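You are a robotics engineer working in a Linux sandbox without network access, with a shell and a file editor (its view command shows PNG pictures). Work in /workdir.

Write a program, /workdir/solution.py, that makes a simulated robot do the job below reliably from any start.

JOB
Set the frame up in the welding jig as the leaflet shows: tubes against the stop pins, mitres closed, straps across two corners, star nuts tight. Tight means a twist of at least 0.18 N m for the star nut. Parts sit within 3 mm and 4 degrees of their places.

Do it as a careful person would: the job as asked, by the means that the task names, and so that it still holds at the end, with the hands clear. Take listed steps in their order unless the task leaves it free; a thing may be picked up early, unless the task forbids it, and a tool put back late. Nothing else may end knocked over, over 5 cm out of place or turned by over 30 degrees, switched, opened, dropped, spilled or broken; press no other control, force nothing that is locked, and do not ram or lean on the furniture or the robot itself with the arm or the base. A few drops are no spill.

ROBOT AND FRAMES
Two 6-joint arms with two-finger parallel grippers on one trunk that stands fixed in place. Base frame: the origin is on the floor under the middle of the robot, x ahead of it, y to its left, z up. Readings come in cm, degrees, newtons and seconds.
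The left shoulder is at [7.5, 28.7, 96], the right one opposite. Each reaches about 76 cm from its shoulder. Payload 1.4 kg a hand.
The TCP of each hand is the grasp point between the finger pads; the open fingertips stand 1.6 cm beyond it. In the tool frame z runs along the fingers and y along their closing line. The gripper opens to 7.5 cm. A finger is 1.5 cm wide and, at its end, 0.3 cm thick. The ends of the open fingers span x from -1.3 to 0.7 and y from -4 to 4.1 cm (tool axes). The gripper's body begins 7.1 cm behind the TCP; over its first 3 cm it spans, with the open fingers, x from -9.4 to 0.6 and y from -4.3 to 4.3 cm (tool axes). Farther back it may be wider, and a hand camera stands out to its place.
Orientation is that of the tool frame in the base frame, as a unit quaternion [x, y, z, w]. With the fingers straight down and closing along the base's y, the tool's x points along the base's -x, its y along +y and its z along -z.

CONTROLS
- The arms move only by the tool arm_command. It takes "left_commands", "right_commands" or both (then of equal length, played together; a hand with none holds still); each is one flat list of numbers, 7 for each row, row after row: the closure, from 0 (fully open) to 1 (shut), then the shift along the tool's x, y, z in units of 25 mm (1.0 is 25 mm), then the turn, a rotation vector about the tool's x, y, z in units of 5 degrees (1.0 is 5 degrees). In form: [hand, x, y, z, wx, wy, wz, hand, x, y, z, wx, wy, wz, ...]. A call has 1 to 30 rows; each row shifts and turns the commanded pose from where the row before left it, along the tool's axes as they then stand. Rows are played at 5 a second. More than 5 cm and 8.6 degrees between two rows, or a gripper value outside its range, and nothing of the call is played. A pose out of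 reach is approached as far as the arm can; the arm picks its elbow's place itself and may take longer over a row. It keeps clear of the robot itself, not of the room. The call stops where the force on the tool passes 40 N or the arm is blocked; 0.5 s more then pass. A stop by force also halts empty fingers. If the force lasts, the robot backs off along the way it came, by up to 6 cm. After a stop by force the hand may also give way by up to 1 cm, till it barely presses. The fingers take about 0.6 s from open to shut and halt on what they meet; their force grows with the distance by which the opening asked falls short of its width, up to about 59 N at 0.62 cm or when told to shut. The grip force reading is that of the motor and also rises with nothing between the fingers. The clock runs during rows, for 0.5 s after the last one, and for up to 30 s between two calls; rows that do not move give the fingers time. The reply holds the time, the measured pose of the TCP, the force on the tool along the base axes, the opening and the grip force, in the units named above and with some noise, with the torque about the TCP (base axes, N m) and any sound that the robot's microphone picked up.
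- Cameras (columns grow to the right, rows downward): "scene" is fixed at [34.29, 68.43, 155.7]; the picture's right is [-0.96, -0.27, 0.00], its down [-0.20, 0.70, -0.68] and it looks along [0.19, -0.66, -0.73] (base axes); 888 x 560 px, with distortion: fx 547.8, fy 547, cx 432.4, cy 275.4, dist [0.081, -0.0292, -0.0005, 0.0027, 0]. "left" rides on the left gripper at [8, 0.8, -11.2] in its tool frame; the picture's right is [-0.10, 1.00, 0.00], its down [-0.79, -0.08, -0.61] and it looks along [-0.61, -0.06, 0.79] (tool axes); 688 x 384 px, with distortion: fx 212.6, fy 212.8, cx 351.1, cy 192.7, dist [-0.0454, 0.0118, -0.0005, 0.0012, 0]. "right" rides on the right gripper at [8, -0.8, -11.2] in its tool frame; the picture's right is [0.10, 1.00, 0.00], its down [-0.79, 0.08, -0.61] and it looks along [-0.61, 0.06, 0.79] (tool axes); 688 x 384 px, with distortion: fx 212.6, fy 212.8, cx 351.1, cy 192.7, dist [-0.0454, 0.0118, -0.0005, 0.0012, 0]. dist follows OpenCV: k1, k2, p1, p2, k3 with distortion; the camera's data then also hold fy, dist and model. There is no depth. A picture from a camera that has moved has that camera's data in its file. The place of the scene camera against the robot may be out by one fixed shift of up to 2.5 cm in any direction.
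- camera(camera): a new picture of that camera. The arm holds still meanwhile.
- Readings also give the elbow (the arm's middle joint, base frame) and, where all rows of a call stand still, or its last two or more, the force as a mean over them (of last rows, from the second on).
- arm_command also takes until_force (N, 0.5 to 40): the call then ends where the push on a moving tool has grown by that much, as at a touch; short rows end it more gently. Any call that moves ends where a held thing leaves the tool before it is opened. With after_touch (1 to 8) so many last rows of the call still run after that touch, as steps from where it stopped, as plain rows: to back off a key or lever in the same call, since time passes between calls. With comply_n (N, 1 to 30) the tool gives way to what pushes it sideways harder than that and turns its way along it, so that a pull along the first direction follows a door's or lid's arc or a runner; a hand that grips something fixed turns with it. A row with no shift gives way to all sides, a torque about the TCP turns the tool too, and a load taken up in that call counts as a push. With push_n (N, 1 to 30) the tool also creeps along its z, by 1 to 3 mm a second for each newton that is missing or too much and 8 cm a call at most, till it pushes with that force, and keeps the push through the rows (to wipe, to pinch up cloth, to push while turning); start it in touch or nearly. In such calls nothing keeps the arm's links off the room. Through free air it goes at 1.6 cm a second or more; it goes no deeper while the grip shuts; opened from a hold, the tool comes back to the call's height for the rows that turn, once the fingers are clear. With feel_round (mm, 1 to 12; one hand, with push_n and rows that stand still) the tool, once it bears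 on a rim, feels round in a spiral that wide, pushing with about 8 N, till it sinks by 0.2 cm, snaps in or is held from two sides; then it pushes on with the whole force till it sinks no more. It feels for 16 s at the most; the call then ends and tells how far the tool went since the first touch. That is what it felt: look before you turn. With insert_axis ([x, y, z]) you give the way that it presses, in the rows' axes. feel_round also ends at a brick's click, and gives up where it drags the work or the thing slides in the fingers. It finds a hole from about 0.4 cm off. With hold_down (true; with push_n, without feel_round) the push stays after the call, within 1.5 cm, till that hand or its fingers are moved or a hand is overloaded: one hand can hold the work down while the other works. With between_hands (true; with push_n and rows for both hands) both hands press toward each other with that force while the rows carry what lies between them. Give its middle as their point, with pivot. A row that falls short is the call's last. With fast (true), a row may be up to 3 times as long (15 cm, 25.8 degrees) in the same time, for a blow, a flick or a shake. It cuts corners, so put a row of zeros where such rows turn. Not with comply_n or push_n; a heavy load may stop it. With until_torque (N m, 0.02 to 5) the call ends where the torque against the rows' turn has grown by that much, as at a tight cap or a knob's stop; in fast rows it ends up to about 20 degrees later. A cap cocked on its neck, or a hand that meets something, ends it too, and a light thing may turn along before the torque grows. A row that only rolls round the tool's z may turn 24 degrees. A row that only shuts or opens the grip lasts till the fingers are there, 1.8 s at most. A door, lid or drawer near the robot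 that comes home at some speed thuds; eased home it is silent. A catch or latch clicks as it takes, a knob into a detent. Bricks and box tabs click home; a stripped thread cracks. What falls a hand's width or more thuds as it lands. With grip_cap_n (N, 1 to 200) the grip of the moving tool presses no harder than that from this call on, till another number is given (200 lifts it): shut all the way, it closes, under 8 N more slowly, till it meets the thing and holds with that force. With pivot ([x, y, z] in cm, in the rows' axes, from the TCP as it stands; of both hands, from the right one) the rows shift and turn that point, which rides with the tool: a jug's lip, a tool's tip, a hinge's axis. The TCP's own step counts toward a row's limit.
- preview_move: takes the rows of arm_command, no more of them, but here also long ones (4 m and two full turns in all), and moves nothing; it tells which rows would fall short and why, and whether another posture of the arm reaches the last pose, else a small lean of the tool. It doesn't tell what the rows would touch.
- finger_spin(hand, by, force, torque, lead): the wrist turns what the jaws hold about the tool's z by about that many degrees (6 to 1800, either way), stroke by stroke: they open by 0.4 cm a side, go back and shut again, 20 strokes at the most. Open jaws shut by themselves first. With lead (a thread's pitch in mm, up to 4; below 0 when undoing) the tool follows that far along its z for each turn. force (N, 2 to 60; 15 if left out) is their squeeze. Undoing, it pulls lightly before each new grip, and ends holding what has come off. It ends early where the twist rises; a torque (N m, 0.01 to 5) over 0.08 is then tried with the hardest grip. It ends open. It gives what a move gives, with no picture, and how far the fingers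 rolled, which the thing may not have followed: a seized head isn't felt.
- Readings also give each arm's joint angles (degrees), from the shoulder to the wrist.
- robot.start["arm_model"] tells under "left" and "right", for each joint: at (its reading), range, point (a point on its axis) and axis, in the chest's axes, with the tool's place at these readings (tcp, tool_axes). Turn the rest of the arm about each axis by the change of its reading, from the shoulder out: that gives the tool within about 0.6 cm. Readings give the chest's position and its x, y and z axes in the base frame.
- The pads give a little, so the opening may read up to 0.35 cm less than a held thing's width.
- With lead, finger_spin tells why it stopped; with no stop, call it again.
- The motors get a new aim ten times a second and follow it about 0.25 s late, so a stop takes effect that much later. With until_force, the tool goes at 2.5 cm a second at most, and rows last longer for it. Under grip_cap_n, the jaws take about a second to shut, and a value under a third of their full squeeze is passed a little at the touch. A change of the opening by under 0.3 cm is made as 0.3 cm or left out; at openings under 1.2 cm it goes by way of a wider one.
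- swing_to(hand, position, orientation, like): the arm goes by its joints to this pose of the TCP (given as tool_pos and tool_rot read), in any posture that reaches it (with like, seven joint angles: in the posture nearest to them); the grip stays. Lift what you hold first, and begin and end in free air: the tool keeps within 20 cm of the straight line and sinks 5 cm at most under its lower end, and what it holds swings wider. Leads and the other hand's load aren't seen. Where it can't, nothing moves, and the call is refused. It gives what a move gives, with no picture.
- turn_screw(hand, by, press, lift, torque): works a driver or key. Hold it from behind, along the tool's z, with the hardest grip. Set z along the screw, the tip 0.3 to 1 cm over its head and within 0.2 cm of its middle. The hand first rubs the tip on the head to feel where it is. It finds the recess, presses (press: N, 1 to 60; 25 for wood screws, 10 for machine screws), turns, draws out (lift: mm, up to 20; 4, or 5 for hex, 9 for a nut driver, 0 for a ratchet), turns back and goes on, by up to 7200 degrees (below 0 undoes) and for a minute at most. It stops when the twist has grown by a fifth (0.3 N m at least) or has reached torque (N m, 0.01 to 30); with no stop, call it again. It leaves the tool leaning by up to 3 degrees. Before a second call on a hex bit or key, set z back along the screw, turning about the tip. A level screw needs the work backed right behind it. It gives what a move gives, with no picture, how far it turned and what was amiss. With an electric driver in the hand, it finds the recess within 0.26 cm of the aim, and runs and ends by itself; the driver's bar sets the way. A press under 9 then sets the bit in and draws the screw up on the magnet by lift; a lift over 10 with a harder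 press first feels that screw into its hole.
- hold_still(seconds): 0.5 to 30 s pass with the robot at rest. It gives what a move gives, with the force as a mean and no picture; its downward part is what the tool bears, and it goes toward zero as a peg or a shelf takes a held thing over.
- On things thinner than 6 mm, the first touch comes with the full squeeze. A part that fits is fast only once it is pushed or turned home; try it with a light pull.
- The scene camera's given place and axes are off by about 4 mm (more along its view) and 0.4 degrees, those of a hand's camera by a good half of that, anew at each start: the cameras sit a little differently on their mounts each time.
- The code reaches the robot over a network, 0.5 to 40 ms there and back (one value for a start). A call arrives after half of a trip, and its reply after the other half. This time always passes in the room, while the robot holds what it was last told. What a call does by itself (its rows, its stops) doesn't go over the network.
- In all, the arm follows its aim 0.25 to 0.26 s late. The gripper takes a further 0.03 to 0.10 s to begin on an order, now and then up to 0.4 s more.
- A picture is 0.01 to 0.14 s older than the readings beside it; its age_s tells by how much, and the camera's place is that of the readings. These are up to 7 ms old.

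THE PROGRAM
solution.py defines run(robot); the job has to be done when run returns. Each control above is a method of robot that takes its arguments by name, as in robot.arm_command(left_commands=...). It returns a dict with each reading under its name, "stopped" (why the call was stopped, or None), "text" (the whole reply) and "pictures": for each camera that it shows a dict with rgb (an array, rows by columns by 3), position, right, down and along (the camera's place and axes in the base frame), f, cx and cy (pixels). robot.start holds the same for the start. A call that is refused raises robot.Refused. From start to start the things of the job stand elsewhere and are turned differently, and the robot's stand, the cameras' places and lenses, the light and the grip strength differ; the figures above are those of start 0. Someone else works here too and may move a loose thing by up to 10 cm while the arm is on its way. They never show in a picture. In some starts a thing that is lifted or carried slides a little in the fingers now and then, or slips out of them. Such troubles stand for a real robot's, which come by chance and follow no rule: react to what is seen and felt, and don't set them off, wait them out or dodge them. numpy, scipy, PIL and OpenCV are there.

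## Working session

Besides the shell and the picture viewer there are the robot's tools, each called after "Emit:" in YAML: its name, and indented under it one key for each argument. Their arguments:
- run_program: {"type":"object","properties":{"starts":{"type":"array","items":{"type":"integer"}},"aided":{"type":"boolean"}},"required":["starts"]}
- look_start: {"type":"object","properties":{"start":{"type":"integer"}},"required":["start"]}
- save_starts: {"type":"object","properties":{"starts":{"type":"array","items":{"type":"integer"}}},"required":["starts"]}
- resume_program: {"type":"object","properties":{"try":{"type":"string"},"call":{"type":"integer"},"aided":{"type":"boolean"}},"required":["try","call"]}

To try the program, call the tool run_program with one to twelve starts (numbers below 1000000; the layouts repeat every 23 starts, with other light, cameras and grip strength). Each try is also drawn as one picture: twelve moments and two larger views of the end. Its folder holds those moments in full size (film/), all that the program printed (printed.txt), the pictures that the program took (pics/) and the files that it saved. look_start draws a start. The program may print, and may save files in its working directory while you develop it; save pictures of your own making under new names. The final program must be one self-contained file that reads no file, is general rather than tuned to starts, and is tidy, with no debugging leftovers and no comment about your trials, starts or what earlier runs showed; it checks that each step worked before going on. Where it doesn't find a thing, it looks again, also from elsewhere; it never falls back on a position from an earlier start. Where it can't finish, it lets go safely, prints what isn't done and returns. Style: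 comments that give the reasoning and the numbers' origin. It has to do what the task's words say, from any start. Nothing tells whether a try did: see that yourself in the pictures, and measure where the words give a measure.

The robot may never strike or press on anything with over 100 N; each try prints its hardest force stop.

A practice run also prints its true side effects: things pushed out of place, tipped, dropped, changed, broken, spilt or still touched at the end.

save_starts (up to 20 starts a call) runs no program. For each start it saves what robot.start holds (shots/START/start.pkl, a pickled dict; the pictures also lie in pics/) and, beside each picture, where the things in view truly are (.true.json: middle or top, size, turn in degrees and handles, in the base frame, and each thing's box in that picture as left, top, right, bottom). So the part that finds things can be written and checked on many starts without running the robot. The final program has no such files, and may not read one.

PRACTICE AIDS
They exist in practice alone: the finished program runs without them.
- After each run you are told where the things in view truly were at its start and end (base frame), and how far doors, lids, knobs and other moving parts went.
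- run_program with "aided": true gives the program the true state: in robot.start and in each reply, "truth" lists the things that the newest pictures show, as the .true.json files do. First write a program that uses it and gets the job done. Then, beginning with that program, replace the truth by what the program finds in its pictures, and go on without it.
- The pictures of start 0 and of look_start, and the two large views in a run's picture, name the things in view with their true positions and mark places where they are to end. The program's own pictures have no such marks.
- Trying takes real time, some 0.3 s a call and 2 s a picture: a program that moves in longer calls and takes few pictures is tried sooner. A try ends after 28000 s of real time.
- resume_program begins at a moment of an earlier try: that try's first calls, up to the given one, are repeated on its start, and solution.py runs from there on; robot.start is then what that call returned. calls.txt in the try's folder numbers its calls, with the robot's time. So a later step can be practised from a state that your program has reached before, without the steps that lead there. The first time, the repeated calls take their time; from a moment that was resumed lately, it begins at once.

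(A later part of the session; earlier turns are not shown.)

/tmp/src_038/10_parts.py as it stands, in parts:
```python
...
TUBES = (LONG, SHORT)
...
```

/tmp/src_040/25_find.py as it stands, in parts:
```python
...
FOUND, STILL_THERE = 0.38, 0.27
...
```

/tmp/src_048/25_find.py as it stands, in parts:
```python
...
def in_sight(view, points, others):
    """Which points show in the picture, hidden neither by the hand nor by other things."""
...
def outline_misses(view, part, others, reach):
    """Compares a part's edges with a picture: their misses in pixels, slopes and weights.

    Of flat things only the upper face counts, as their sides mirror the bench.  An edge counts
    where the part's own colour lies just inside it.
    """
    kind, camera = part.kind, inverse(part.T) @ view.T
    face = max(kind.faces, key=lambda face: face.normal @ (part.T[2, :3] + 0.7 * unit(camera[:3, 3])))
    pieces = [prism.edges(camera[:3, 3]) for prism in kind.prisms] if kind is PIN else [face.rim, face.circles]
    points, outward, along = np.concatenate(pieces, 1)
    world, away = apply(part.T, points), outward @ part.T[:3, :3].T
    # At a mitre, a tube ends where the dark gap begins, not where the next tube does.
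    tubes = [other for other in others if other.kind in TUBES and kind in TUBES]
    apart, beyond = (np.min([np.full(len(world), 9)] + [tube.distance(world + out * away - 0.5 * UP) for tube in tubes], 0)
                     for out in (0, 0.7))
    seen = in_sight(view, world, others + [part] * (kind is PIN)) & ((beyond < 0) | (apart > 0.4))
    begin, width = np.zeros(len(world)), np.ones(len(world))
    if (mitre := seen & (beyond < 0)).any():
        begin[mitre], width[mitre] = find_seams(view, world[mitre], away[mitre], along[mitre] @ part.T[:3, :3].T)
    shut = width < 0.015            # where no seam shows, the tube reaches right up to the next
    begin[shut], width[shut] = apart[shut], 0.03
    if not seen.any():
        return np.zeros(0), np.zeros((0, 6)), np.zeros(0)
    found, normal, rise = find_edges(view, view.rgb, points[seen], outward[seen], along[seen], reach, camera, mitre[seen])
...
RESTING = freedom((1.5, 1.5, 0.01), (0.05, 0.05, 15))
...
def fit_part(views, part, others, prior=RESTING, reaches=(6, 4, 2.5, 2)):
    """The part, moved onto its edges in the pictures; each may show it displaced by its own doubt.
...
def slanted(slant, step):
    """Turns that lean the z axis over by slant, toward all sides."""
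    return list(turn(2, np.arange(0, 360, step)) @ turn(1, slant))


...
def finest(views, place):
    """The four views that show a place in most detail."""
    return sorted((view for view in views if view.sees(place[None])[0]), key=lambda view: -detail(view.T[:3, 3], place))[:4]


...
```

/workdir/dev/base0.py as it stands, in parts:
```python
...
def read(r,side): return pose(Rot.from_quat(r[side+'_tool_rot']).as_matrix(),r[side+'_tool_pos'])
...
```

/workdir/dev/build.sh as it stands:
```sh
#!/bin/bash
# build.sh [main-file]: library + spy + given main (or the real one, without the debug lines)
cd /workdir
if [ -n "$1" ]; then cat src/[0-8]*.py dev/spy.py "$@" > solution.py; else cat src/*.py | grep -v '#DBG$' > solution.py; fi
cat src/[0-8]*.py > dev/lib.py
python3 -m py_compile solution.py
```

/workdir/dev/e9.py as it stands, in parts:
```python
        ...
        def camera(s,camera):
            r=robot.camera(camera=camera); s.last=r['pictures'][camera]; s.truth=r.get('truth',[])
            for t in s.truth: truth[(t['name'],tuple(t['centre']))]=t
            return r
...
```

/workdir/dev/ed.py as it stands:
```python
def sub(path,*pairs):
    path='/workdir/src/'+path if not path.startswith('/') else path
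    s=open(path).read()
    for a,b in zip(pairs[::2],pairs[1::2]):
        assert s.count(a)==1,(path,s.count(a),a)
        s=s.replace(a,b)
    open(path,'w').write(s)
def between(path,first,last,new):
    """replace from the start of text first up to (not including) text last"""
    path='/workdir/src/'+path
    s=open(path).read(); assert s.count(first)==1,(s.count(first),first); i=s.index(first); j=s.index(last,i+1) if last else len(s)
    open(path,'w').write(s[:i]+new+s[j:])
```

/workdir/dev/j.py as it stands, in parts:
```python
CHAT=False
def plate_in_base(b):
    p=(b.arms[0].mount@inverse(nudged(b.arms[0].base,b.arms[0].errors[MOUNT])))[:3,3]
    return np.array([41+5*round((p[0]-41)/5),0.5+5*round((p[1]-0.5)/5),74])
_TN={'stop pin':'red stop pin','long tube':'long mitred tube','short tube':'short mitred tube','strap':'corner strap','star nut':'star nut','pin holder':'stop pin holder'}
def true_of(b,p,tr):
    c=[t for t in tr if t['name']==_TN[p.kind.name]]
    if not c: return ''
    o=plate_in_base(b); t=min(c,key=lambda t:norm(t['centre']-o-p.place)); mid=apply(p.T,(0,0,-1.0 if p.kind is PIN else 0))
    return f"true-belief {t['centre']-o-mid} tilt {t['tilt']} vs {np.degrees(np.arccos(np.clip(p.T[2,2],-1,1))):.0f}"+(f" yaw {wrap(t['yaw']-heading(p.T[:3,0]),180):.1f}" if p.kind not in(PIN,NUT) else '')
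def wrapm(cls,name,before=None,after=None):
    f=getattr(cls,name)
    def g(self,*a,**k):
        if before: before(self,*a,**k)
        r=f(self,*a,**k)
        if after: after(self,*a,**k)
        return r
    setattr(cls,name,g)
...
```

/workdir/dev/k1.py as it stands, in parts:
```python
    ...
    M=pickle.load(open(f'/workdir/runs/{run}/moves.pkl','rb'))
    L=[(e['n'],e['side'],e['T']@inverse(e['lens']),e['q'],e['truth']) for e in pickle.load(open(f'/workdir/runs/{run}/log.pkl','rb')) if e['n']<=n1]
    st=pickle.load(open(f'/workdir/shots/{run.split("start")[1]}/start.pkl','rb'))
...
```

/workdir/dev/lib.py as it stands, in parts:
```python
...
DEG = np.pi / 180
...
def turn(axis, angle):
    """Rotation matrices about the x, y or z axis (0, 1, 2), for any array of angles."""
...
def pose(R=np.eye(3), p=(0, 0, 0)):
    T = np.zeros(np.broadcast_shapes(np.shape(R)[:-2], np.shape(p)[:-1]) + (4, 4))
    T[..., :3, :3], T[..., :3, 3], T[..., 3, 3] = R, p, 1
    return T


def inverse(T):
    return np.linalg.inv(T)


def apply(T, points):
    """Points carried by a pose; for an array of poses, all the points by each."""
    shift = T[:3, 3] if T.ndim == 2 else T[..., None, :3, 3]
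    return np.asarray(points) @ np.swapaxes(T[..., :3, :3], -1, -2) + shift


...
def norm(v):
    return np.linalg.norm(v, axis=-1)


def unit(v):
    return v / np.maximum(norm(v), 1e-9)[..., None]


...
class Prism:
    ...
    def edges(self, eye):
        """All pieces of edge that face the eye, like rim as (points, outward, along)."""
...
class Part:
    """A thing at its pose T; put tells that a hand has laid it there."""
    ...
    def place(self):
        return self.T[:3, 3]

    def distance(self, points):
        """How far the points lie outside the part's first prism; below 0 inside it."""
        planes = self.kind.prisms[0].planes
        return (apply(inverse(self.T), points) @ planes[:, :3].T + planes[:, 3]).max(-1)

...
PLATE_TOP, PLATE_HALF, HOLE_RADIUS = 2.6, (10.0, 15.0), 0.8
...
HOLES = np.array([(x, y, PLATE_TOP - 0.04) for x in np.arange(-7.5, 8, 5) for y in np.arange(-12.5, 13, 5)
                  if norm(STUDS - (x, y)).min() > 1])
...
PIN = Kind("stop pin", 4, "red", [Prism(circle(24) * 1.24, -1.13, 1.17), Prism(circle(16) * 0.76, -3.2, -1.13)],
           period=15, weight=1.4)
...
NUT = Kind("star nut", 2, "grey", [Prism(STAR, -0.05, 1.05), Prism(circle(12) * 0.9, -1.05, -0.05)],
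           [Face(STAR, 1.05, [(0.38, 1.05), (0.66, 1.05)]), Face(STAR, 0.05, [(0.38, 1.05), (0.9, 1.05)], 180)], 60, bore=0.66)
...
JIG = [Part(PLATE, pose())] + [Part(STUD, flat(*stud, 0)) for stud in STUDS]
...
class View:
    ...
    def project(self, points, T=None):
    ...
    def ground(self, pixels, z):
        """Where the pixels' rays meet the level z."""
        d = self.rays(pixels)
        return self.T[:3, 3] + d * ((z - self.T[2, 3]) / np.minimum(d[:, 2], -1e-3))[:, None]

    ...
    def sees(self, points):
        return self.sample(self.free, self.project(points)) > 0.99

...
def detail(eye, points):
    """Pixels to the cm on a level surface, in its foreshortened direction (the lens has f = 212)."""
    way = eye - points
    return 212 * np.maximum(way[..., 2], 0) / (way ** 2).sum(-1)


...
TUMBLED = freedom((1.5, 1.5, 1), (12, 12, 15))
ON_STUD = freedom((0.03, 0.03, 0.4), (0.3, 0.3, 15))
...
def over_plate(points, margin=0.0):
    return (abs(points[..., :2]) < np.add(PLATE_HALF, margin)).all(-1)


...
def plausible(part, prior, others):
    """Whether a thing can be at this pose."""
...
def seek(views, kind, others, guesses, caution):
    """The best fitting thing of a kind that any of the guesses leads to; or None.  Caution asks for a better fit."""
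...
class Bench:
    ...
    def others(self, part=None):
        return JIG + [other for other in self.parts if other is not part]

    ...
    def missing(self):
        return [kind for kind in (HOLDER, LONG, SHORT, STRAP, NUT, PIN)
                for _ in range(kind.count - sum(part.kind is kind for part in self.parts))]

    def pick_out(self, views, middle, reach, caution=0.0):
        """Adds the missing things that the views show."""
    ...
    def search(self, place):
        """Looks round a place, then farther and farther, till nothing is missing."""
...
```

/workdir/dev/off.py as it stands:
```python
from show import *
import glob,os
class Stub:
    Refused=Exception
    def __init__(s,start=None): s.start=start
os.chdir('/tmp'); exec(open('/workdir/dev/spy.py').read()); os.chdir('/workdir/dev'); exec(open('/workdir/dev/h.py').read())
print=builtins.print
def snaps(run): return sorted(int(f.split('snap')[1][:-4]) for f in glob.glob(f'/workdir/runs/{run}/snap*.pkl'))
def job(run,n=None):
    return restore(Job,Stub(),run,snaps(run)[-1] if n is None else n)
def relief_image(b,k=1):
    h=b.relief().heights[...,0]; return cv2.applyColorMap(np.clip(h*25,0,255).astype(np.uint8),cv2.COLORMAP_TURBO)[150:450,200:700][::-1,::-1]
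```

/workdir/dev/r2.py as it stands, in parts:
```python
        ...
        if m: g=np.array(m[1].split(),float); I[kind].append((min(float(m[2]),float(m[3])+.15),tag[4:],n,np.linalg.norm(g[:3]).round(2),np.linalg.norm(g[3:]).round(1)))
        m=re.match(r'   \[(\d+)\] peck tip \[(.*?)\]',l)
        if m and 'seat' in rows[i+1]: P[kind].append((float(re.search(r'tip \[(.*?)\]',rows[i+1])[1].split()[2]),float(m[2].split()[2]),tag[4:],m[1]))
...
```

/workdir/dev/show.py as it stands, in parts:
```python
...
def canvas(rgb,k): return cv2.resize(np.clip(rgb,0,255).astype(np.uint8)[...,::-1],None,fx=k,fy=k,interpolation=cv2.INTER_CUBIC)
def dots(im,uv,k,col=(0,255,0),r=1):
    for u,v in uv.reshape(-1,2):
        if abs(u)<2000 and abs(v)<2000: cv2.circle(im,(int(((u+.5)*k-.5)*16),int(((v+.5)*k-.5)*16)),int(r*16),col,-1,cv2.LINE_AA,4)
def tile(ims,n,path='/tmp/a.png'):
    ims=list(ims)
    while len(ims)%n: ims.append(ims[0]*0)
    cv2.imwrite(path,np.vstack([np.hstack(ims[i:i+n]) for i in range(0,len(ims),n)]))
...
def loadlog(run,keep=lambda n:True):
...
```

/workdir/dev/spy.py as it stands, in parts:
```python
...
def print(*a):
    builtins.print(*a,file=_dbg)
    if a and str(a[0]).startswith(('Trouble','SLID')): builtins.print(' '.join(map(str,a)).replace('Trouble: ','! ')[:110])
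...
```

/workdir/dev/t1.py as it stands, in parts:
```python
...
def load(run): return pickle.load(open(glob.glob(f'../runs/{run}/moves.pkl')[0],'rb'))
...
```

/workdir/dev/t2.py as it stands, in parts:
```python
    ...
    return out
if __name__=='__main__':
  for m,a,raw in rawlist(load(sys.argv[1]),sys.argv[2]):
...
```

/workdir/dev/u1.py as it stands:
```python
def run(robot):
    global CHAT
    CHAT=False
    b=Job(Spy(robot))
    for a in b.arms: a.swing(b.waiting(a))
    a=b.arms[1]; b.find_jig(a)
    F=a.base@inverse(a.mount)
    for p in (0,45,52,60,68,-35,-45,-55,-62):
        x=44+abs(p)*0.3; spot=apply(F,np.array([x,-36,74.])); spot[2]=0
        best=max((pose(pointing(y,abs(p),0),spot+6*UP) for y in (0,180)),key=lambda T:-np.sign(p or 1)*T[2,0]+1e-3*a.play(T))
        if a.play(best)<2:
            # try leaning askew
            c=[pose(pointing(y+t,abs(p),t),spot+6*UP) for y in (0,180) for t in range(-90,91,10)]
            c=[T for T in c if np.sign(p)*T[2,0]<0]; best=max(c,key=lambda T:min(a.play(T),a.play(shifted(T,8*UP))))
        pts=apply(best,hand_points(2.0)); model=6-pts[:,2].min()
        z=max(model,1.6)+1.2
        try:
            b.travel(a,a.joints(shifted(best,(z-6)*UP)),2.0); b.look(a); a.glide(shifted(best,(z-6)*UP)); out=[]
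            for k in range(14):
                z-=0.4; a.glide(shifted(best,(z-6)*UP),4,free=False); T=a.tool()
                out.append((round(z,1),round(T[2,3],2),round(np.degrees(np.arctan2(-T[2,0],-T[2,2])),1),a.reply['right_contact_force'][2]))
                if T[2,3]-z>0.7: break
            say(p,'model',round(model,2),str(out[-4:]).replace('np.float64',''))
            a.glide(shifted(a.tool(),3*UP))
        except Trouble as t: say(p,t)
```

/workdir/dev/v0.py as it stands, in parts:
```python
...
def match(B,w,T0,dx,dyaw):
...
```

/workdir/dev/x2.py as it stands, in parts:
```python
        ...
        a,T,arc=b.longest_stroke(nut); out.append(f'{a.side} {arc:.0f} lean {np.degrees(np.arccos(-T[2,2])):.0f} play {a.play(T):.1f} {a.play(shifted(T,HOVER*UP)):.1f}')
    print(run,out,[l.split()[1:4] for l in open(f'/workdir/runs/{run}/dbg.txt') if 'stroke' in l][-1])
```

```bash
cd /workdir; for s in 104 105 106 108 109; do echo == $s; grep -E "FOUND star|MISSING star|review star nut" runs/049_start$s/dbg.txt | awk '/FOUND|MISSING/{print; next} {n++}' | sed -E 's/ +/ /g' | cut -c1-150 | uniq | head -9; done; python3 - <<'E'
import glob,re,collections
c=collections.Counter(); n=0; per=collections.Counter()
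for d in sorted(glob.glob('runs/03[6-9]_*')+glob.glob('runs/04[0389]_*')):
    n+=1; leg=None; last=None;k=0
    for l in open(d+'/dbg.txt'):
        if l.startswith('LEG'): leg=re.search(r'\] [LR] (.*?) p-?\d',l)[1]
        if 'left the tool' in l and l.startswith('Trouble'): c[leg,last.split()[0] if not last.strip().startswith('[') else last.split()[1],re.search(r'row (\d+)',l)[1]]+=1;k+=1
        if 'true-belief' not in l: last=l
    per[k]+=1
print(n,per); print(sorted(c.items()))
E
```

```text
== 104
 MISSING star nut {(-11.0, -31.0, 1.0, 0), (1.0, -20.0, 1.0, 0)}
 FOUND star nut [ 3.2 -7.47 3.37] [-1. -0.04 -0.01] 0.65 true-belief [ -1.8 -12.33 -2.27] tilt 0 vs 90
== 105
 FOUND star nut [ 3.6 -18.27 5.07] [-0.78 0.1 0.61] 0.9 true-belief [ -7.3 -12.63 -4.07] tilt 0 vs 52
 FOUND star nut [-19.67 -15.06 2.86] [-0.99 0.11 0. ] 0.72 true-belief [ 7.77 -17.64 -1.36] tilt 45 vs 90
 FOUND star nut [ 2.45 -5.79 2.6 ] [-0.58 -0.11 0.8 ] 0.78 true-belief [ -6.15 -25.11 -1.6 ] tilt 0 vs 36
 FOUND star nut [-5.34 0.48 5.52] [-0.99 0.17 0.03] 0.94 true-belief [ 1.64 -31.38 -4.52] tilt 0 vs 88
 FOUND star nut [0.84 7.16 8.91] [-0.79 -0.26 0.55] 0.58 true-belief [ -4.54 -38.06 -7.91] tilt 0 vs 56
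 FOUND star nut [-1.99 -6.53 5.46] [-0.65 0.56 0.51] 0.76 true-belief [ -1.71 -24.37 -4.46] tilt 0 vs 59
 FOUND star nut [-17.77 -5.42 5.65] [-0.74 0.67 -0. ] 0.78 true-belief [ 5.87 -27.28 -4.15] tilt 45 vs 90
 FOUND star nut [-11.99 -32.52 1.56] [-0.5 0.41 0.76] 0.66 true-belief [ 0.09 -0.18 -0.06] tilt 45 vs 40
== 106
 FOUND star nut [-0.06 7.02 2.94] [-0.37 -0.47 0.8 ] 0.9 true-belief [-11.04 0.88 -1.04] tilt 90 vs 37
 FOUND star nut [-4.81 -8.97 5.64] [-0.91 -0.22 0.35] 0.9 true-belief [-6.29 16.87 -3.74] tilt 90 vs 70
 FOUND star nut [-20.97 -18.75 1.91] [-0.98 -0.18 0.01] 0.99 true-belief [ 9.87 26.65 -0.01] tilt 90 vs 90
 FOUND star nut [-4.18 -8.58 2.88] [-0.78 0.08 0.62] 0.97 true-belief [-6.92 16.48 -0.98] tilt 90 vs 51
 FOUND star nut [5.21 2.14 5.36] [-1. 0.06 0. ] 1.0 true-belief [-16.31 5.76 -3.46] tilt 90 vs 90
 FOUND star nut [-7.77 12.96 4.01] [-0.85 -0.11 0.51] 0.58 true-belief [-3.33 -5.06 -2.11] tilt 90 vs 60
== 108
 MISSING star nut {(2.0, -32.0, 1.0, 180), (-12.0, -38.0, 1.0, 0)}
 FOUND star nut [-15.78 -40.16 3.25] [ 0.33 -0.71 0.63] 0.64 true-belief [ 3.68 2.56 -2.25] tilt 0 vs 51
 FOUND star nut [-22.02 -39.82 5.83] [-0.99 -0.16 0. ] 0.93 true-belief [ 9.92 2.22 -4.83] tilt 0 vs 90
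 FOUND star nut [-21.77 -32.87 2.19] [-0.96 -0.24 0.13] 0.77 true-belief [23.67 1.27 -1.19] tilt 180 vs 83
 FOUND star nut [-21.89 -22.85 3.66] [-0.96 0.26 0.12] 0.73 true-belief [23.79 -8.75 -2.66] tilt 180 vs 83
 FOUND star nut [ 0.04 -12.81 2.5 ] [-0.86 -0.12 0.49] 0.72 true-belief [2.46 5.31 4.9 ] tilt 0 vs 60
== 109
 FOUND star nut [3.4 6.5 4. ] [-0.87 -0.04 0.49] 0.99 true-belief [-5.9 1. 3.4] tilt 0 vs 61
 FOUND star nut [ 3.3 -2.58 3.82] [-0.99 -0.02 0.11] 0.81 true-belief [-5.8 10.08 3.58] tilt 0 vs 84
 FOUND star nut [20.48 2.07 5.16] [-0.8 0.02 0.6 ] 0.96 true-belief [-22.98 5.43 2.24] tilt 0 vs 53
 MISSING star nut {(2.0, -20.0, 2.0, 45), (-2.0, 8.0, 7.0, 0)}
 FOUND star nut [24.47 17.51 4.41] [-0.88 0.16 0.45] 0.53 true-belief [-26.97 -10.01 2.99] tilt 0 vs 63
 FOUND star nut [7.5 6.11 5.69] [-0.83 0.53 0.17] 1.0 true-belief [-10. 1.39 1.71] tilt 0 vs 80
 FOUND star nut [ 3.27 -1.06 4.9 ] [-1. -0.05 -0.02] 0.94 true-belief [-5.77 8.56 2.5 ] tilt 0 vs 91
 FOUND star nut [20.1 2.36 5.16] [-0.8 0.02 0.6 ] 0.85 true-belief [-22.6 5.14 2.24] tilt 0 vs 53
63 Counter({0: 46, 1: 13, 2: 3, 4: 1})
[(('long tube', 'SLID', '3'), 1), (('long tube', 'gripped', '5'), 1), (('long tube', 'gripped', '6'), 1), (('long tube', 'inspect', '8'), 1), (('short tube', 'gripped', '6'), 1), (('short tube', 'inspect', '4'), 1), (('star nut', 'inspect', '11'), 1), (('stop pin', 'gripped', '5'), 1), (('stop pin', 'gripped', '6'), 6), (('stop pin', 'inspect', '19'), 1), (('stop pin', 'inspect', '4'), 1), (('stop pin', 'inspect', '5'), 2), (('stop pin', 'inspect', '8'), 1), (('stop pin', 'inspect', '9'), 1), (('strap', 'gripped', '6'), 1), (('strap', 'inspect', '13'), 1), (('strap', 'inspect', '18'), 1)]
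```

```bash
cd /workdir/dev; cat show.py; cat > x3.py <<'E'
from off import *
import pickle
ims=[]
for run in ('049_start105','049_start106','049_start108','049_start109'):
    b=job(run); o=plate_in_base(b); L=pickle.load(open(f'/workdir/runs/{run}/log.pkl','rb')); c=[]
    for e in L:
        for t in e['truth']:
            if t['name']=='star nut' and t['tilt']>10 and not e['load']:
                p=np.array(t['centre'])-o; c.append((detail(e['T'][:3,3],p),e['n'],p,t['tilt']))
    c.sort(key=lambda x:-x[0]); print(run,len(c),[(round(x[0]),x[1]) for x in c[:14]],c[0][2])
    for d,n,p,tilt in [c[i] for i in (0,1,2,4,7,11) if i<len(c)]:
        v=loadlog(run,lambda k:k==n)[0]; u=v.project(p[None])[0]; s=int(212*3.5/norm(v.T[:3,3]-p))
        im=cv2.resize(cv2.getRectSubPix(np.clip(v.rgb*1.3,0,255).astype(np.uint8),(2*s,2*s),tuple(map(float,u))),(210,210),interpolation=cv2.INTER_CUBIC)[...,::-1].copy()
        cv2.putText(im,f'{run[-3:]}:{n} d{d:.0f} t{tilt}',(3,14),0,.45,(0,0,255),1); ims.append(im)
tile(ims,6)
E
python3 x3.py
```

```text
from lib import *
import pickle
np.set_printoptions(suppress=True,precision=2,linewidth=200)
def canvas(rgb,k): return cv2.resize(np.clip(rgb,0,255).astype(np.uint8)[...,::-1],None,fx=k,fy=k,interpolation=cv2.INTER_CUBIC)
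def dots(im,uv,k,col=(0,255,0),r=1):
    for u,v in uv.reshape(-1,2):
        if abs(u)<2000 and abs(v)<2000: cv2.circle(im,(int(((u+.5)*k-.5)*16),int(((v+.5)*k-.5)*16)),int(r*16),col,-1,cv2.LINE_AA,4)
def tile(ims,n,path='/tmp/a.png'):
    ims=list(ims)
    while len(ims)%n: ims.append(ims[0]*0)
    cv2.imwrite(path,np.vstack([np.hstack(ims[i:i+n]) for i in range(0,len(ims),n)]))
def mkview(e):
    v=View(e['pic']); v.T=e['T']; v.paint(v.free,hand_solids(e['opening']),e['lens'],2); v.tool=v.T@inverse(e['lens']); v.doubt=e.get('doubt',np.eye(6)*.01); return v
KINDS={k.name:k for k in (PIN,LONG,SHORT,STRAP,NUT,HOLDER)}
def loadlog(run,keep=lambda n:True):
    import glob
    out=[]
    for e in pickle.load(open(sorted(glob.glob(f'/workdir/runs/{run}*/log.pkl'),key=len)[0],'rb')):
        if not keep(e['n']): continue
        e['pic']['rgb']=cv2.imdecode(e['pic']['rgb'],1)
        v=mkview(e); v.tints=tint_maps(v,e['wood']); v.e=e; v.n=e['n']; v.parts=[Part(KINDS[k],T) for k,T in e['parts']]
        v.load=e['load'] and Part(KINDS[e['load'][0]],v.tool@e['load'][1]); out.append(v)
    return out
def overlay(v,parts=(),k=1,holes=True):
    im=canvas(v.rgb,k)
    if holes: dots(im,v.project(HOLES),k,(0,255,0),1)
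    for p in parts:
        cam=inverse(p.T)@v.T
        pts=np.concatenate([pr.edges(cam[:3,3]) for pr in p.kind.prisms] if p.kind is PIN else [(f:=max(p.kind.faces,key=lambda face: face.normal@(p.T[2,:3]+0.7*unit(cam[:3,3])))).rim,f.circles],1)[0]
        dots(im,v.project(pts,cam),k,(255,255,0),.5+.25*k)
    cv2.putText(im,f"{v.n} h{v.e['holes']}",(5,20),0,.6,(0,0,255),2)
    return imTraceback (most recent call last):
  File "/workdir/dev/x3.py", line 5, in <module>
    b=job(run); o=plate_in_base(b); L=pickle.load(open(f'/workdir/runs/{run}/log.pkl','rb')); c=[]
                  ^^^^^^^^^^^^^
NameError: name 'plate_in_base' is not defined
```

View /tmp/a.png

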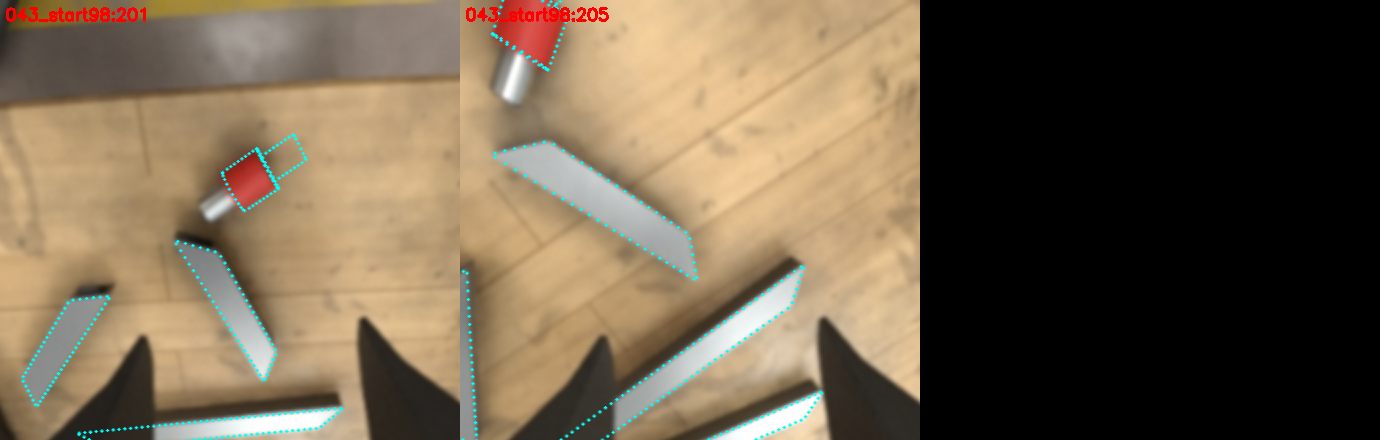

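```bash
cd /workdir/dev; rm /tmp/a.png; cat >> off.py <<'E'
_j=open('/workdir/dev/j.py').read(); exec(_j[_j.index('def plate_in_base'):_j.index('def wrapm')])
E
python3 x3.py
```

```text
049_start105 49 [(9, 437), (9, 439), (9, 512), (9, 531), (8, 537), (8, 466), (8, 458), (8, 483), (7, 514), (7, 488), (7, 507), (7, 435), (7, 556), (7, 618)] [-11.9 -32.7   1.5]
049_start106 35 [(9, 662), (8, 555), (7, 653), (7, 660), (7, 548), (7, 553), (7, 567), (6, 577), (6, 569), (6, 664), (6, 561), (6, 564), (6, 580), (6, 574)] [-11.1   7.9   1.9]
049_start108 17 [(8, 648), (7, 652), (7, 654), (7, 644), (6, 650), (5, 646), (5, 708), (5, 662), (5, 719), (5, 695), (5, 664), (4, 706), (4, 699), (4, 721)] [  1.9 -31.6   1. ]
049_start109 31 [(10, 630), (6, 628), (6, 710), (6, 667), (6, 626), (6, 673), (5, 714), (5, 653), (5, 664), (4, 712), (4, 640), (4, 705), (4, 655), (4, 659)] [  1.7 -20.1   1.5]
```

View /tmp/a.png

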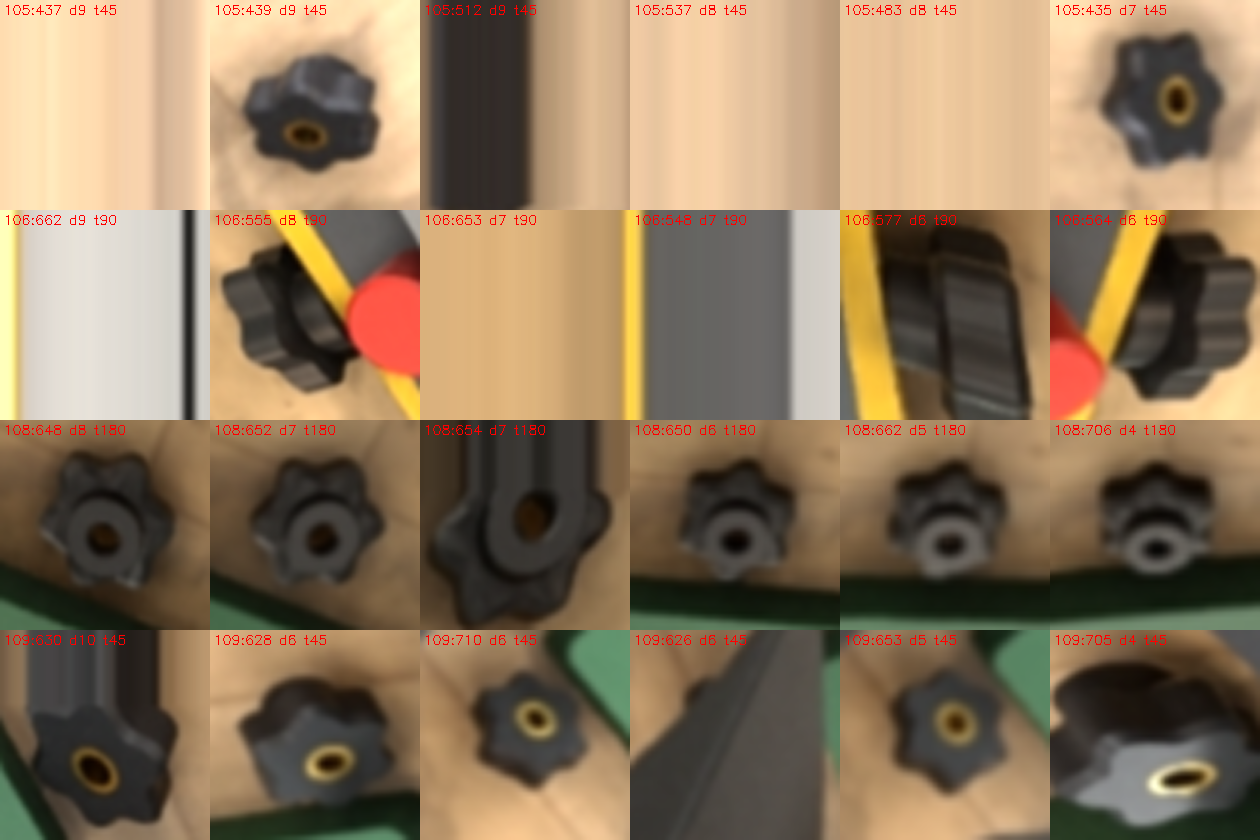

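```bash
cd /workdir/dev; cat > x4.py <<'E'
# replay logged searches: x4.py KIND run...
from off import *
import re,sys,pickle,time
def cases(run):
    lines=open(f'/workdir/runs/{run}/dbg.txt').read().split('\n'); start=None; k=0; out=[]
    for i,l in enumerate(lines):
        if m:=re.match(r'(RECOVER|SHOVE|TOPPLE|LEG|TIGHTEN) \[(\d+)',l): start=int(m[2]); k=0
        if m:=re.search(r'picked out; missing (.*) \[(\d+) ',l):
            k+=1; j=i+1
            while j<len(lines) and lines[j].startswith(('   FOUND','   MISSING')): j+=1
            if start and j>i+1: out.append((start,int(m[2]),k,[x.strip() for x in lines[i+1:j]]))
    return out
def replay(run,names):
    LL=pickle.load(open(f'/workdir/runs/{run}/log.pkl','rb')); b=job(run); o=plate_in_base(b); tot=[0,0,0]
    for start,n,k,res in cases(run):
        if not any(nm in r for r in res for nm in names): continue
        cnt=(3,6,12,26)[min(k,4)-1]; ns=[e['n'] for e in LL if start<e['n']<=n][-cnt:]
        views=loadlog(run,lambda x:x in ns); tr=[t for v in views for t in v.e['truth']]
        old=views[-1].parts; b.parts=[p for p in old if (m:=true_of(b,p,tr))=='' or norm(np.array(re.search(r'\[(.*?)\]',m)[1].split(),float))<1 or not any(v.sees(p.place[None])[0] and detail(v.T[:3,3],p.place)>5 for v in views)]
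        keep=list(b.parts); b.dropped=set(b.missing()); b.likely=b.likely[:22]
        aims=np.array([v.ground([(344,150)],1.5)[0] for v in views]); mid=np.median(aims,0)[:2]; t=time.process_time()
        b.pick_out(views,*((mid,(22,22)) if k<3 else (mid,(30,36)) if k==3 else ((5,0),(37,70))),(0.15,0.1,0.05,0)[min(k,4)-1])
        s=[]
        for p in b.parts:
            if p not in keep:
                m=true_of(b,p,tr); ok=m and norm(np.array(re.search(r'\[(.*?)\]',m)[1].split(),float))<1.2; tot[0 if ok else 1]+=1
                s.append(f"{'ok' if ok else 'PHANTOM'} {p.kind.name} {p.place.round(1)} {p.fit:.2f}/{p.seen} {m[m.find('tilt'):]}")
        for kind in set(b.missing()):
            seen=[(np.array(t['centre'])-o,t['tilt']) for t in tr if t['name']==_TN[kind.name]]
            seen={(*p.round().tolist(),tl,round(max(detail(v.T[:3,3],p)*v.sees(p[None])[0] for v in views))) for p,tl in seen if not any(q.kind is kind and norm(q.place-p)<1.6 for q in b.parts)}
            s.append(f'missing {kind.name} {seen}'); tot[2]+=any(x[-1]>=4 for x in seen)
        if VERB: print(run[-3:],n,k,'; '.join(s),f'{time.process_time()-t:.0f}s',flush=True)
    print(run,'ok, phantom, missed',tot,flush=True)
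import lib; lib.print=lambda *a:None
VERB=True
if __name__=='__main__':
    for run in sys.argv[2:]: replay(run,sys.argv[1].split(','))
E
cat > /tmp/e.py <<'E'
import sys; sys.path.insert(0,'/workdir/dev')
from ed import *
between('25_find.py','def plausible(','def seek(','''def plausible(part, prior, others):
    """Whether a thing can be at this pose: it rests on something, and its first prism is inside nothing."""
    def apart(points, things):
        points = apply(part.T, points)
        return np.min([points[:, 2]] + [other.distance(points) for other in things])

    body = part.kind.prisms[0]
    # The middle of the thinnest part lies 5 mm deep; a stud may pass through it.
    if apart(body.points, others) < -0.4 or apart([body.corners.mean(0)], others[len(JIG):]) < 0.33:
        return False
    if prior is not ON_STUD and apart(part.kind.points, others) > 0.5:
        return False
    if prior is TUMBLED:            # it has to be clearly aslant
        return (abs(part.T[2, 1:3]).max() if part.kind in TUBES else abs(part.T[2, 2])) < np.cos(3 * DEG)
    sunk = part.kind is PIN and part.T[2, 2] > 0.9 and over_plate(part.place) and part.place[2] < PLATE_TOP + 2
    return not sunk or norm(HOLES[:, :2] - part.place[:2]).min() < 0.3


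''')
E
python3 /tmp/e.py; ./build.sh dev/h.py dev/j.py; (python3 x4.py nut 049_start104 049_start105 > /tmp/o1 & python3 x4.py nut 049_start106 049_start108 049_start109 > /tmp/o2; wait); cat /tmp/o1 /tmp/o2 | sed -E 's/ +/ /g' | cut -c1-170
```

```text
104 403 1 ok strap [ 0.1 -16.2 3. ] 0.90/64 tilt 5 vs 6 yaw 0.3; PHANTOM star nut [1.9 7.2 5.8] 0.57/60 tilt 0 vs 73 4sTraceback (most recent call last):
  File "/workdir/dev/x4.py", line 37, in <module>
    for run in sys.argv[2:]: replay(run,sys.argv[1].split(','))
                             ~~~~~~^^^^^^^^^^^^^^^^^^^^^^^^^^^^
  File "/workdir/dev/x4.py", line 29, in replay
    seen=[(np.array(t['centre'])-o,t['tilt']) for t in tr if t['name']==_TN[kind.name]]
                                                                        ^^^
NameError: name '_TN' is not defined
Traceback (most recent call last):
  File "/workdir/dev/x4.py", line 37, in <module>
    for run in sys.argv[2:]: replay(run,sys.argv[1].split(','))
                             ~~~~~~^^^^^^^^^^^^^^^^^^^^^^^^^^^^
  File "/workdir/dev/x4.py", line 29, in replay
    seen=[(np.array(t['centre'])-o,t['tilt']) for t in tr if t['name']==_TN[kind.name]]
                                                                        ^^^
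NameError: name '_TN' is not defined
```

```bash
cd /workdir/dev; sed -i 's/^import re,sys,pickle,time/import re,sys,pickle,time\nfrom off import _TN/' x4.py; cat > /tmp/e.py <<'E'
import sys; sys.path.insert(0,'/workdir/dev')
from ed import *
sub('25_find.py','''    Of flat things only the upper face counts, as their sides mirror the bench.  An edge counts
    where the part's own colour lies just inside it.
''','''    Of flat things only the upper face counts, as their sides mirror the bench; a pin or a fallen
    nut shows all its edges.  An edge counts where the part's own colour lies just inside it.
''','''    pieces = [prism.edges(camera[:3, 3]) for prism in kind.prisms] if kind is PIN else [face.rim, face.circles]
''','''    whole = kind is PIN or kind is NUT and part.T[2, 2] < 0.95
    pieces = [prism.edges(camera[:3, 3]) for prism in kind.prisms] if whole else [face.rim]
    if kind is not PIN and face.normal @ unit(camera[:3, 3]) > 0.3:
        pieces.append(face.circles)
''','others + [part] * (kind is PIN))','others + [part] * bool(whole))')
E
python3 /tmp/e.py; ./build.sh dev/h.py dev/j.py; (python3 x4.py nut 049_start104 049_start105 > /tmp/o1 & python3 x4.py nut 049_start106 049_start108 049_start109 > /tmp/o2; wait); cat /tmp/o1 /tmp/o2 | sed -E 's/ +/ /g' | cut -c1-170
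```

```text
104 403 1 ok strap [ 0.1 -16.2 3. ] 0.90/64 tilt 5 vs 6 yaw 0.3; missing star nut {(1.0, -20.0, 1.0, 0, 9)} 5s
104 413 2 missing star nut {(1.0, -20.0, 1.0, 0, 9)} 8s
104 430 3 missing star nut {(1.0, -20.0, 1.0, 0, 9)} 6s
049_start104 ok, phantom, missed [1, 0, 3]
105 439 1 ok star nut [-11.9 -32.7 1.5] 0.55/164 tilt 45 vs 50 3s
105 456 1 PHANTOM star nut [ 7.5 11.9 3.8] 0.57/65 tilt 0 vs 41 6s
105 470 1 missing star nut {(-12.0, -33.0, 2.0, 45, 6)} 6s
105 556 1 missing star nut {(-12.0, -33.0, 2.0, 45, 0)} 6s
105 571 1 missing star nut {(-12.0, -33.0, 2.0, 45, 0)} 5s
105 584 1 missing star nut {(-12.0, -33.0, 2.0, 45, 0)} 5s
105 600 1 missing star nut {(-12.0, -33.0, 2.0, 45, 0)} 4s
105 616 1 missing star nut {(-12.0, -33.0, 2.0, 45, 3)} 7s
049_start105 ok, phantom, missed [1, 1, 1]
106 553 1 missing star nut {(-11.0, 8.0, 2.0, 90, 4)} 5s
106 567 1 missing star nut {(-11.0, 8.0, 2.0, 90, 7)} 4s
106 580 1 missing star nut {(-11.0, 8.0, 2.0, 90, 6)} 6s
106 593 1 missing star nut {(-11.0, 8.0, 2.0, 90, 5)} 3s
106 649 1 PHANTOM star nut [6.3 2.2 4.5] 0.61/64 tilt 90 vs 90 4s
106 664 1 missing star nut {(-11.0, 8.0, 2.0, 90, 7)} 4s
049_start106 ok, phantom, missed [0, 1, 5]
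108 648 1 missing star nut {(2.0, -32.0, 1.0, 180, 8)} 6s
108 654 2 missing star nut {(2.0, -32.0, 1.0, 180, 8)} 6s
108 666 1 missing star nut {(2.0, -32.0, 1.0, 180, 5)} 2s
108 699 1 missing star nut {(2.0, -32.0, 1.0, 180, 5)} 2s
108 710 1 missing star nut {(2.0, -32.0, 1.0, 180, 5)} 5s
108 721 1 ok star nut [ 1. -31.2 1.1] 0.54/120 tilt 180 vs 0 5s
049_start108 ok, phantom, missed [1, 0, 5]
109 630 1 ok star nut [ 1.6 -20. 1.8] 0.57/155 tilt 45 vs 49 4s
109 645 1 ok star nut [ 1.6 -19.4 1.9] 0.65/59 tilt 45 vs 41 4s
109 657 1 ok star nut [ 1.6 -20. 1.5] 0.59/158 tilt 45 vs 42 3s
109 670 1 missing star nut {(2.0, -20.0, 2.0, 45, 0)} 1s
109 678 2 missing star nut {(2.0, -20.0, 2.0, 45, 0)} 1s
109 692 1 missing star nut {(2.0, -20.0, 2.0, 45, 0)} 1s
109 703 1 missing star nut {(2.0, -20.0, 2.0, 45, 0)} 5s
109 714 1 ok star nut [ 1.7 -20.1 1.4] 0.55/157 tilt 45 vs 40 4s
049_start109 ok, phantom, missed [4, 0, 0]
```

```bash
cd /workdir/dev; sed -i 's/kind is NUT and part.T\[2, 2\] < 0.95/kind is NUT and abs(part.T[2, 2]) < 0.95/' ../src/25_find.py; ./build.sh dev/h.py dev/j.py; cat > x5.py <<'E'
from off import *
import pickle
ims=[]
for run,lo,hi,p in (('049_start106',553,567,(-11.1,7.9,1.9)),('049_start106',649,664,(-11.1,7.9,1.9)),('049_start108',640,648,(1.9,-31.6,1.05)),('049_start108',710,721,(1.9,-31.6,1.05)),('049_start105',440,456,(7.5,11.9,3.8)),('049_start106',638,649,(6.3,2.2,4.5))):
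    views=loadlog(run,lambda n:lo<n<=hi)[-3:]; p=np.array(p); others=JIG+[q for q in views[-1].parts if q.kind is not NUT]; vs=finest(views,p); res=[]
    for R,prior in [(np.eye(3),RESTING),(turn(0,180),RESTING)]+[(R,TUMBLED) for R in slanted(45,45)+slanted(90,45)]:
        for yaw in (0,30):
            f=fit_part(vs,Part(NUT,pose(R@turn(2,yaw),p)),others,prior,(7,6,3,2,2)); res.append((f.fit,f,prior))
    res.sort(key=lambda r:-r[0]); pl=[r for r in res if plausible(r[1],r[2],others)]
    print(run,hi,len(vs),[(round(r[0],2),r[1].seen,r[1].place.round(1).tolist(),round(r[1].T[2,2],1)) for r in pl[:4]])
    f=(pl or res)[0][1]
    for v in (vs*3)[:3]:
        im=canvas(v.rgb*1.3,4); cam=inverse(f.T)@v.T
        pts=np.concatenate([pr.edges(cam[:3,3]) for pr in NUT.prisms],1)[0]; w=apply(f.T,pts); w=w[in_sight(v,w,others+[f])]; dots(im,v.project(w),4,(0,255,0),1.2)
        u=v.project(f.place[None])[0]*4; s=int(4*212*3.5/norm(v.T[:3,3]-p)); ims.append(cv2.resize(cv2.getRectSubPix(im,(2*s,2*s),tuple(map(float,u))),(220,220)))
tile(ims,6)
E
python3 x5.py | sed 's/np.float64//g'
```

```text
049_start106 567 3 [((0.39), 200, [-10.9, 7.9, 2.1], (-0.1)), ((0.33), 190, [-11.4, 8.0, 2.1], (0.4)), ((0.31), 224, [-10.6, 8.0, 2.9], (0.8)), ((0.31), 194, [-11.0, 7.8, 2.0], (-0.2))]
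049_start106 664 2 [((0.31), 135, [-10.9, 8.0, 2.1], (-0.1)), ((0.3), 161, [-10.9, 7.9, 2.4], (0.8)), ((0.29), 160, [-11.0, 8.0, 2.3], (0.8)), ((0.27), 159, [-11.1, 7.7, 2.1], (0.8))]
049_start108 648 2 [((0.44), 120, [1.8, -31.6, 1.1], (-1.0)), ((0.44), 120, [1.8, -31.6, 1.1], (-1.0)), ((0.43), 120, [1.6, -31.7, 1.0], (1.0)), ((0.39), 170, [1.5, -31.3, 1.3], (0.6))]
049_start108 721 2 [((0.6), 120, [1.8, -31.5, 1.1], (-1.0)), ((0.59), 120, [1.8, -31.5, 1.1], (-1.0)), ((0.59), 120, [1.6, -31.5, 0.7], (1.0)), ((0.46), 140, [1.0, -31.5, 1.6], (0.7))]
049_start105 456 1 [((0.57), 63, [7.7, 12.0, 3.6], (0.8)), ((0.57), 63, [7.5, 12.1, 3.6], (0.8)), ((0.56), 61, [7.7, 12.0, 3.6], (0.8)), ((0.42), 53, [7.5, 11.5, 3.6], (0.9))]
049_start106 649 2 [((0.5), 76, [6.3, 2.8, 4.1], (0.0)), ((0.25), 127, [5.0, 1.7, 6.0], (0.3)), ((0.24), 103, [5.8, 2.2, 4.5], (1.0)), ((0.22), 102, [5.8, 2.2, 4.5], (1.0))]
```

View /tmp/a.png

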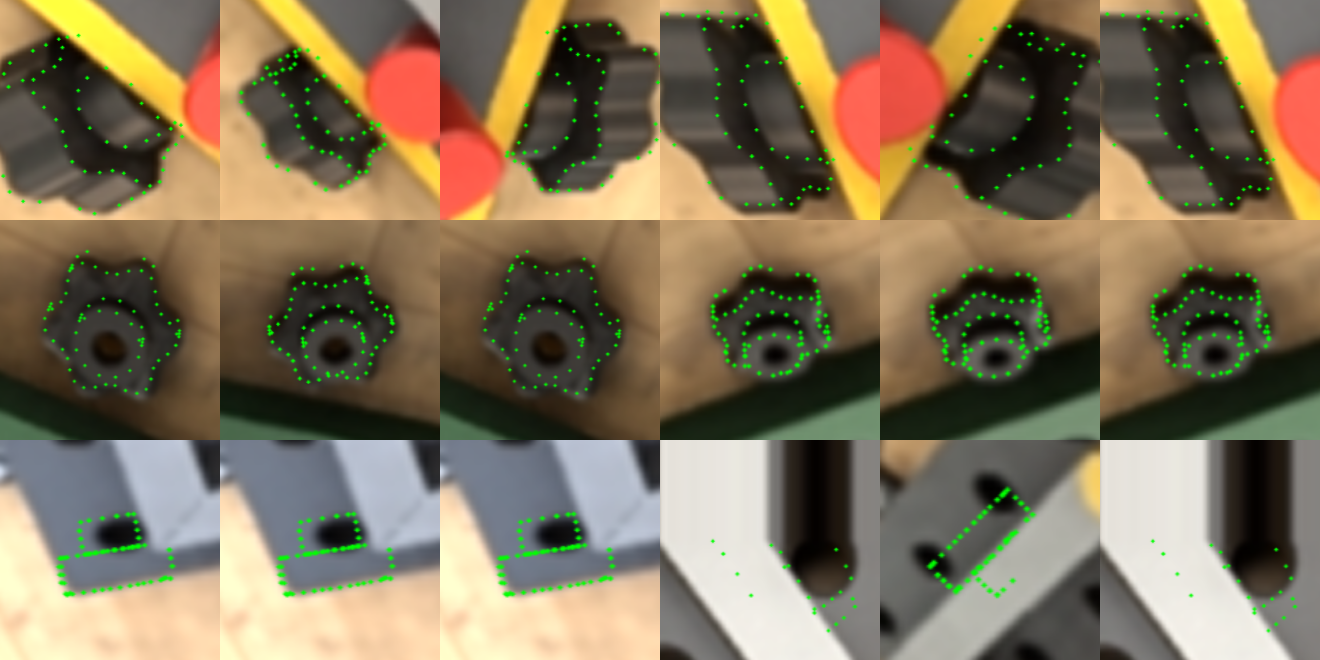

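```bash
cd /workdir; wc -l src/*.py; ls dev; ls runs | tail -5
```

```text
   116 src/00_head.py
   148 src/10_parts.py
    54 src/15_hand.py
   224 src/20_view.py
   299 src/25_find.py
   287 src/30_arm.py
   202 src/40_plan.py
   231 src/50_bench.py
   281 src/60_hands.py
   291 src/70_job.py
     7 src/90_run.py
  2140 total
a1.py
a10.py
a2.py
a3.py
a4.py
a5.py
a6.py
a7.py
a8.py
a9.py
b1.py
b2.py
b3.py
b4.py
base0.py
build.sh
c1.py
c2.py
c3.py
c4.py
cal0.pkl
cal23.pkl
e1.py
e2.py
e3.py
e4.py
e5.py
e6.py
e7.py
e8.py
e9.py
ed.py
f1.py
f2.py
g1.py
g2.py
g3.py
g4.py
g5.py
h.py
inj.py
j.py
jr.py
k1.py
k2.py
k3.py
k4.py
k5.py
kin0.py
layouts.pkl
layouts2.pkl
lib.py
m.py
n1.py
n2.py
n3.py
off.py
p0.py
p1.py
p2.py
q1.py
q2.py
q3.py
q4.py
q5.py
q6.py
q7.py
q8.py
q9.py
r1.py
r2.py
r3.py
r4.py
r5.py
r6.py
r7.py
res.sh
s1.py
s2.py
s3.py
s4.py
s5.py
s6.py
s7.py
s8.py
show.py
spy.py
t1.py
t2.py
t3.py
u1.py
v0.py
w1.py
x1.py
x2.py
x3.py
x4.py
x5.py
049_start105
049_start106
049_start107
049_start108
049_start109
```

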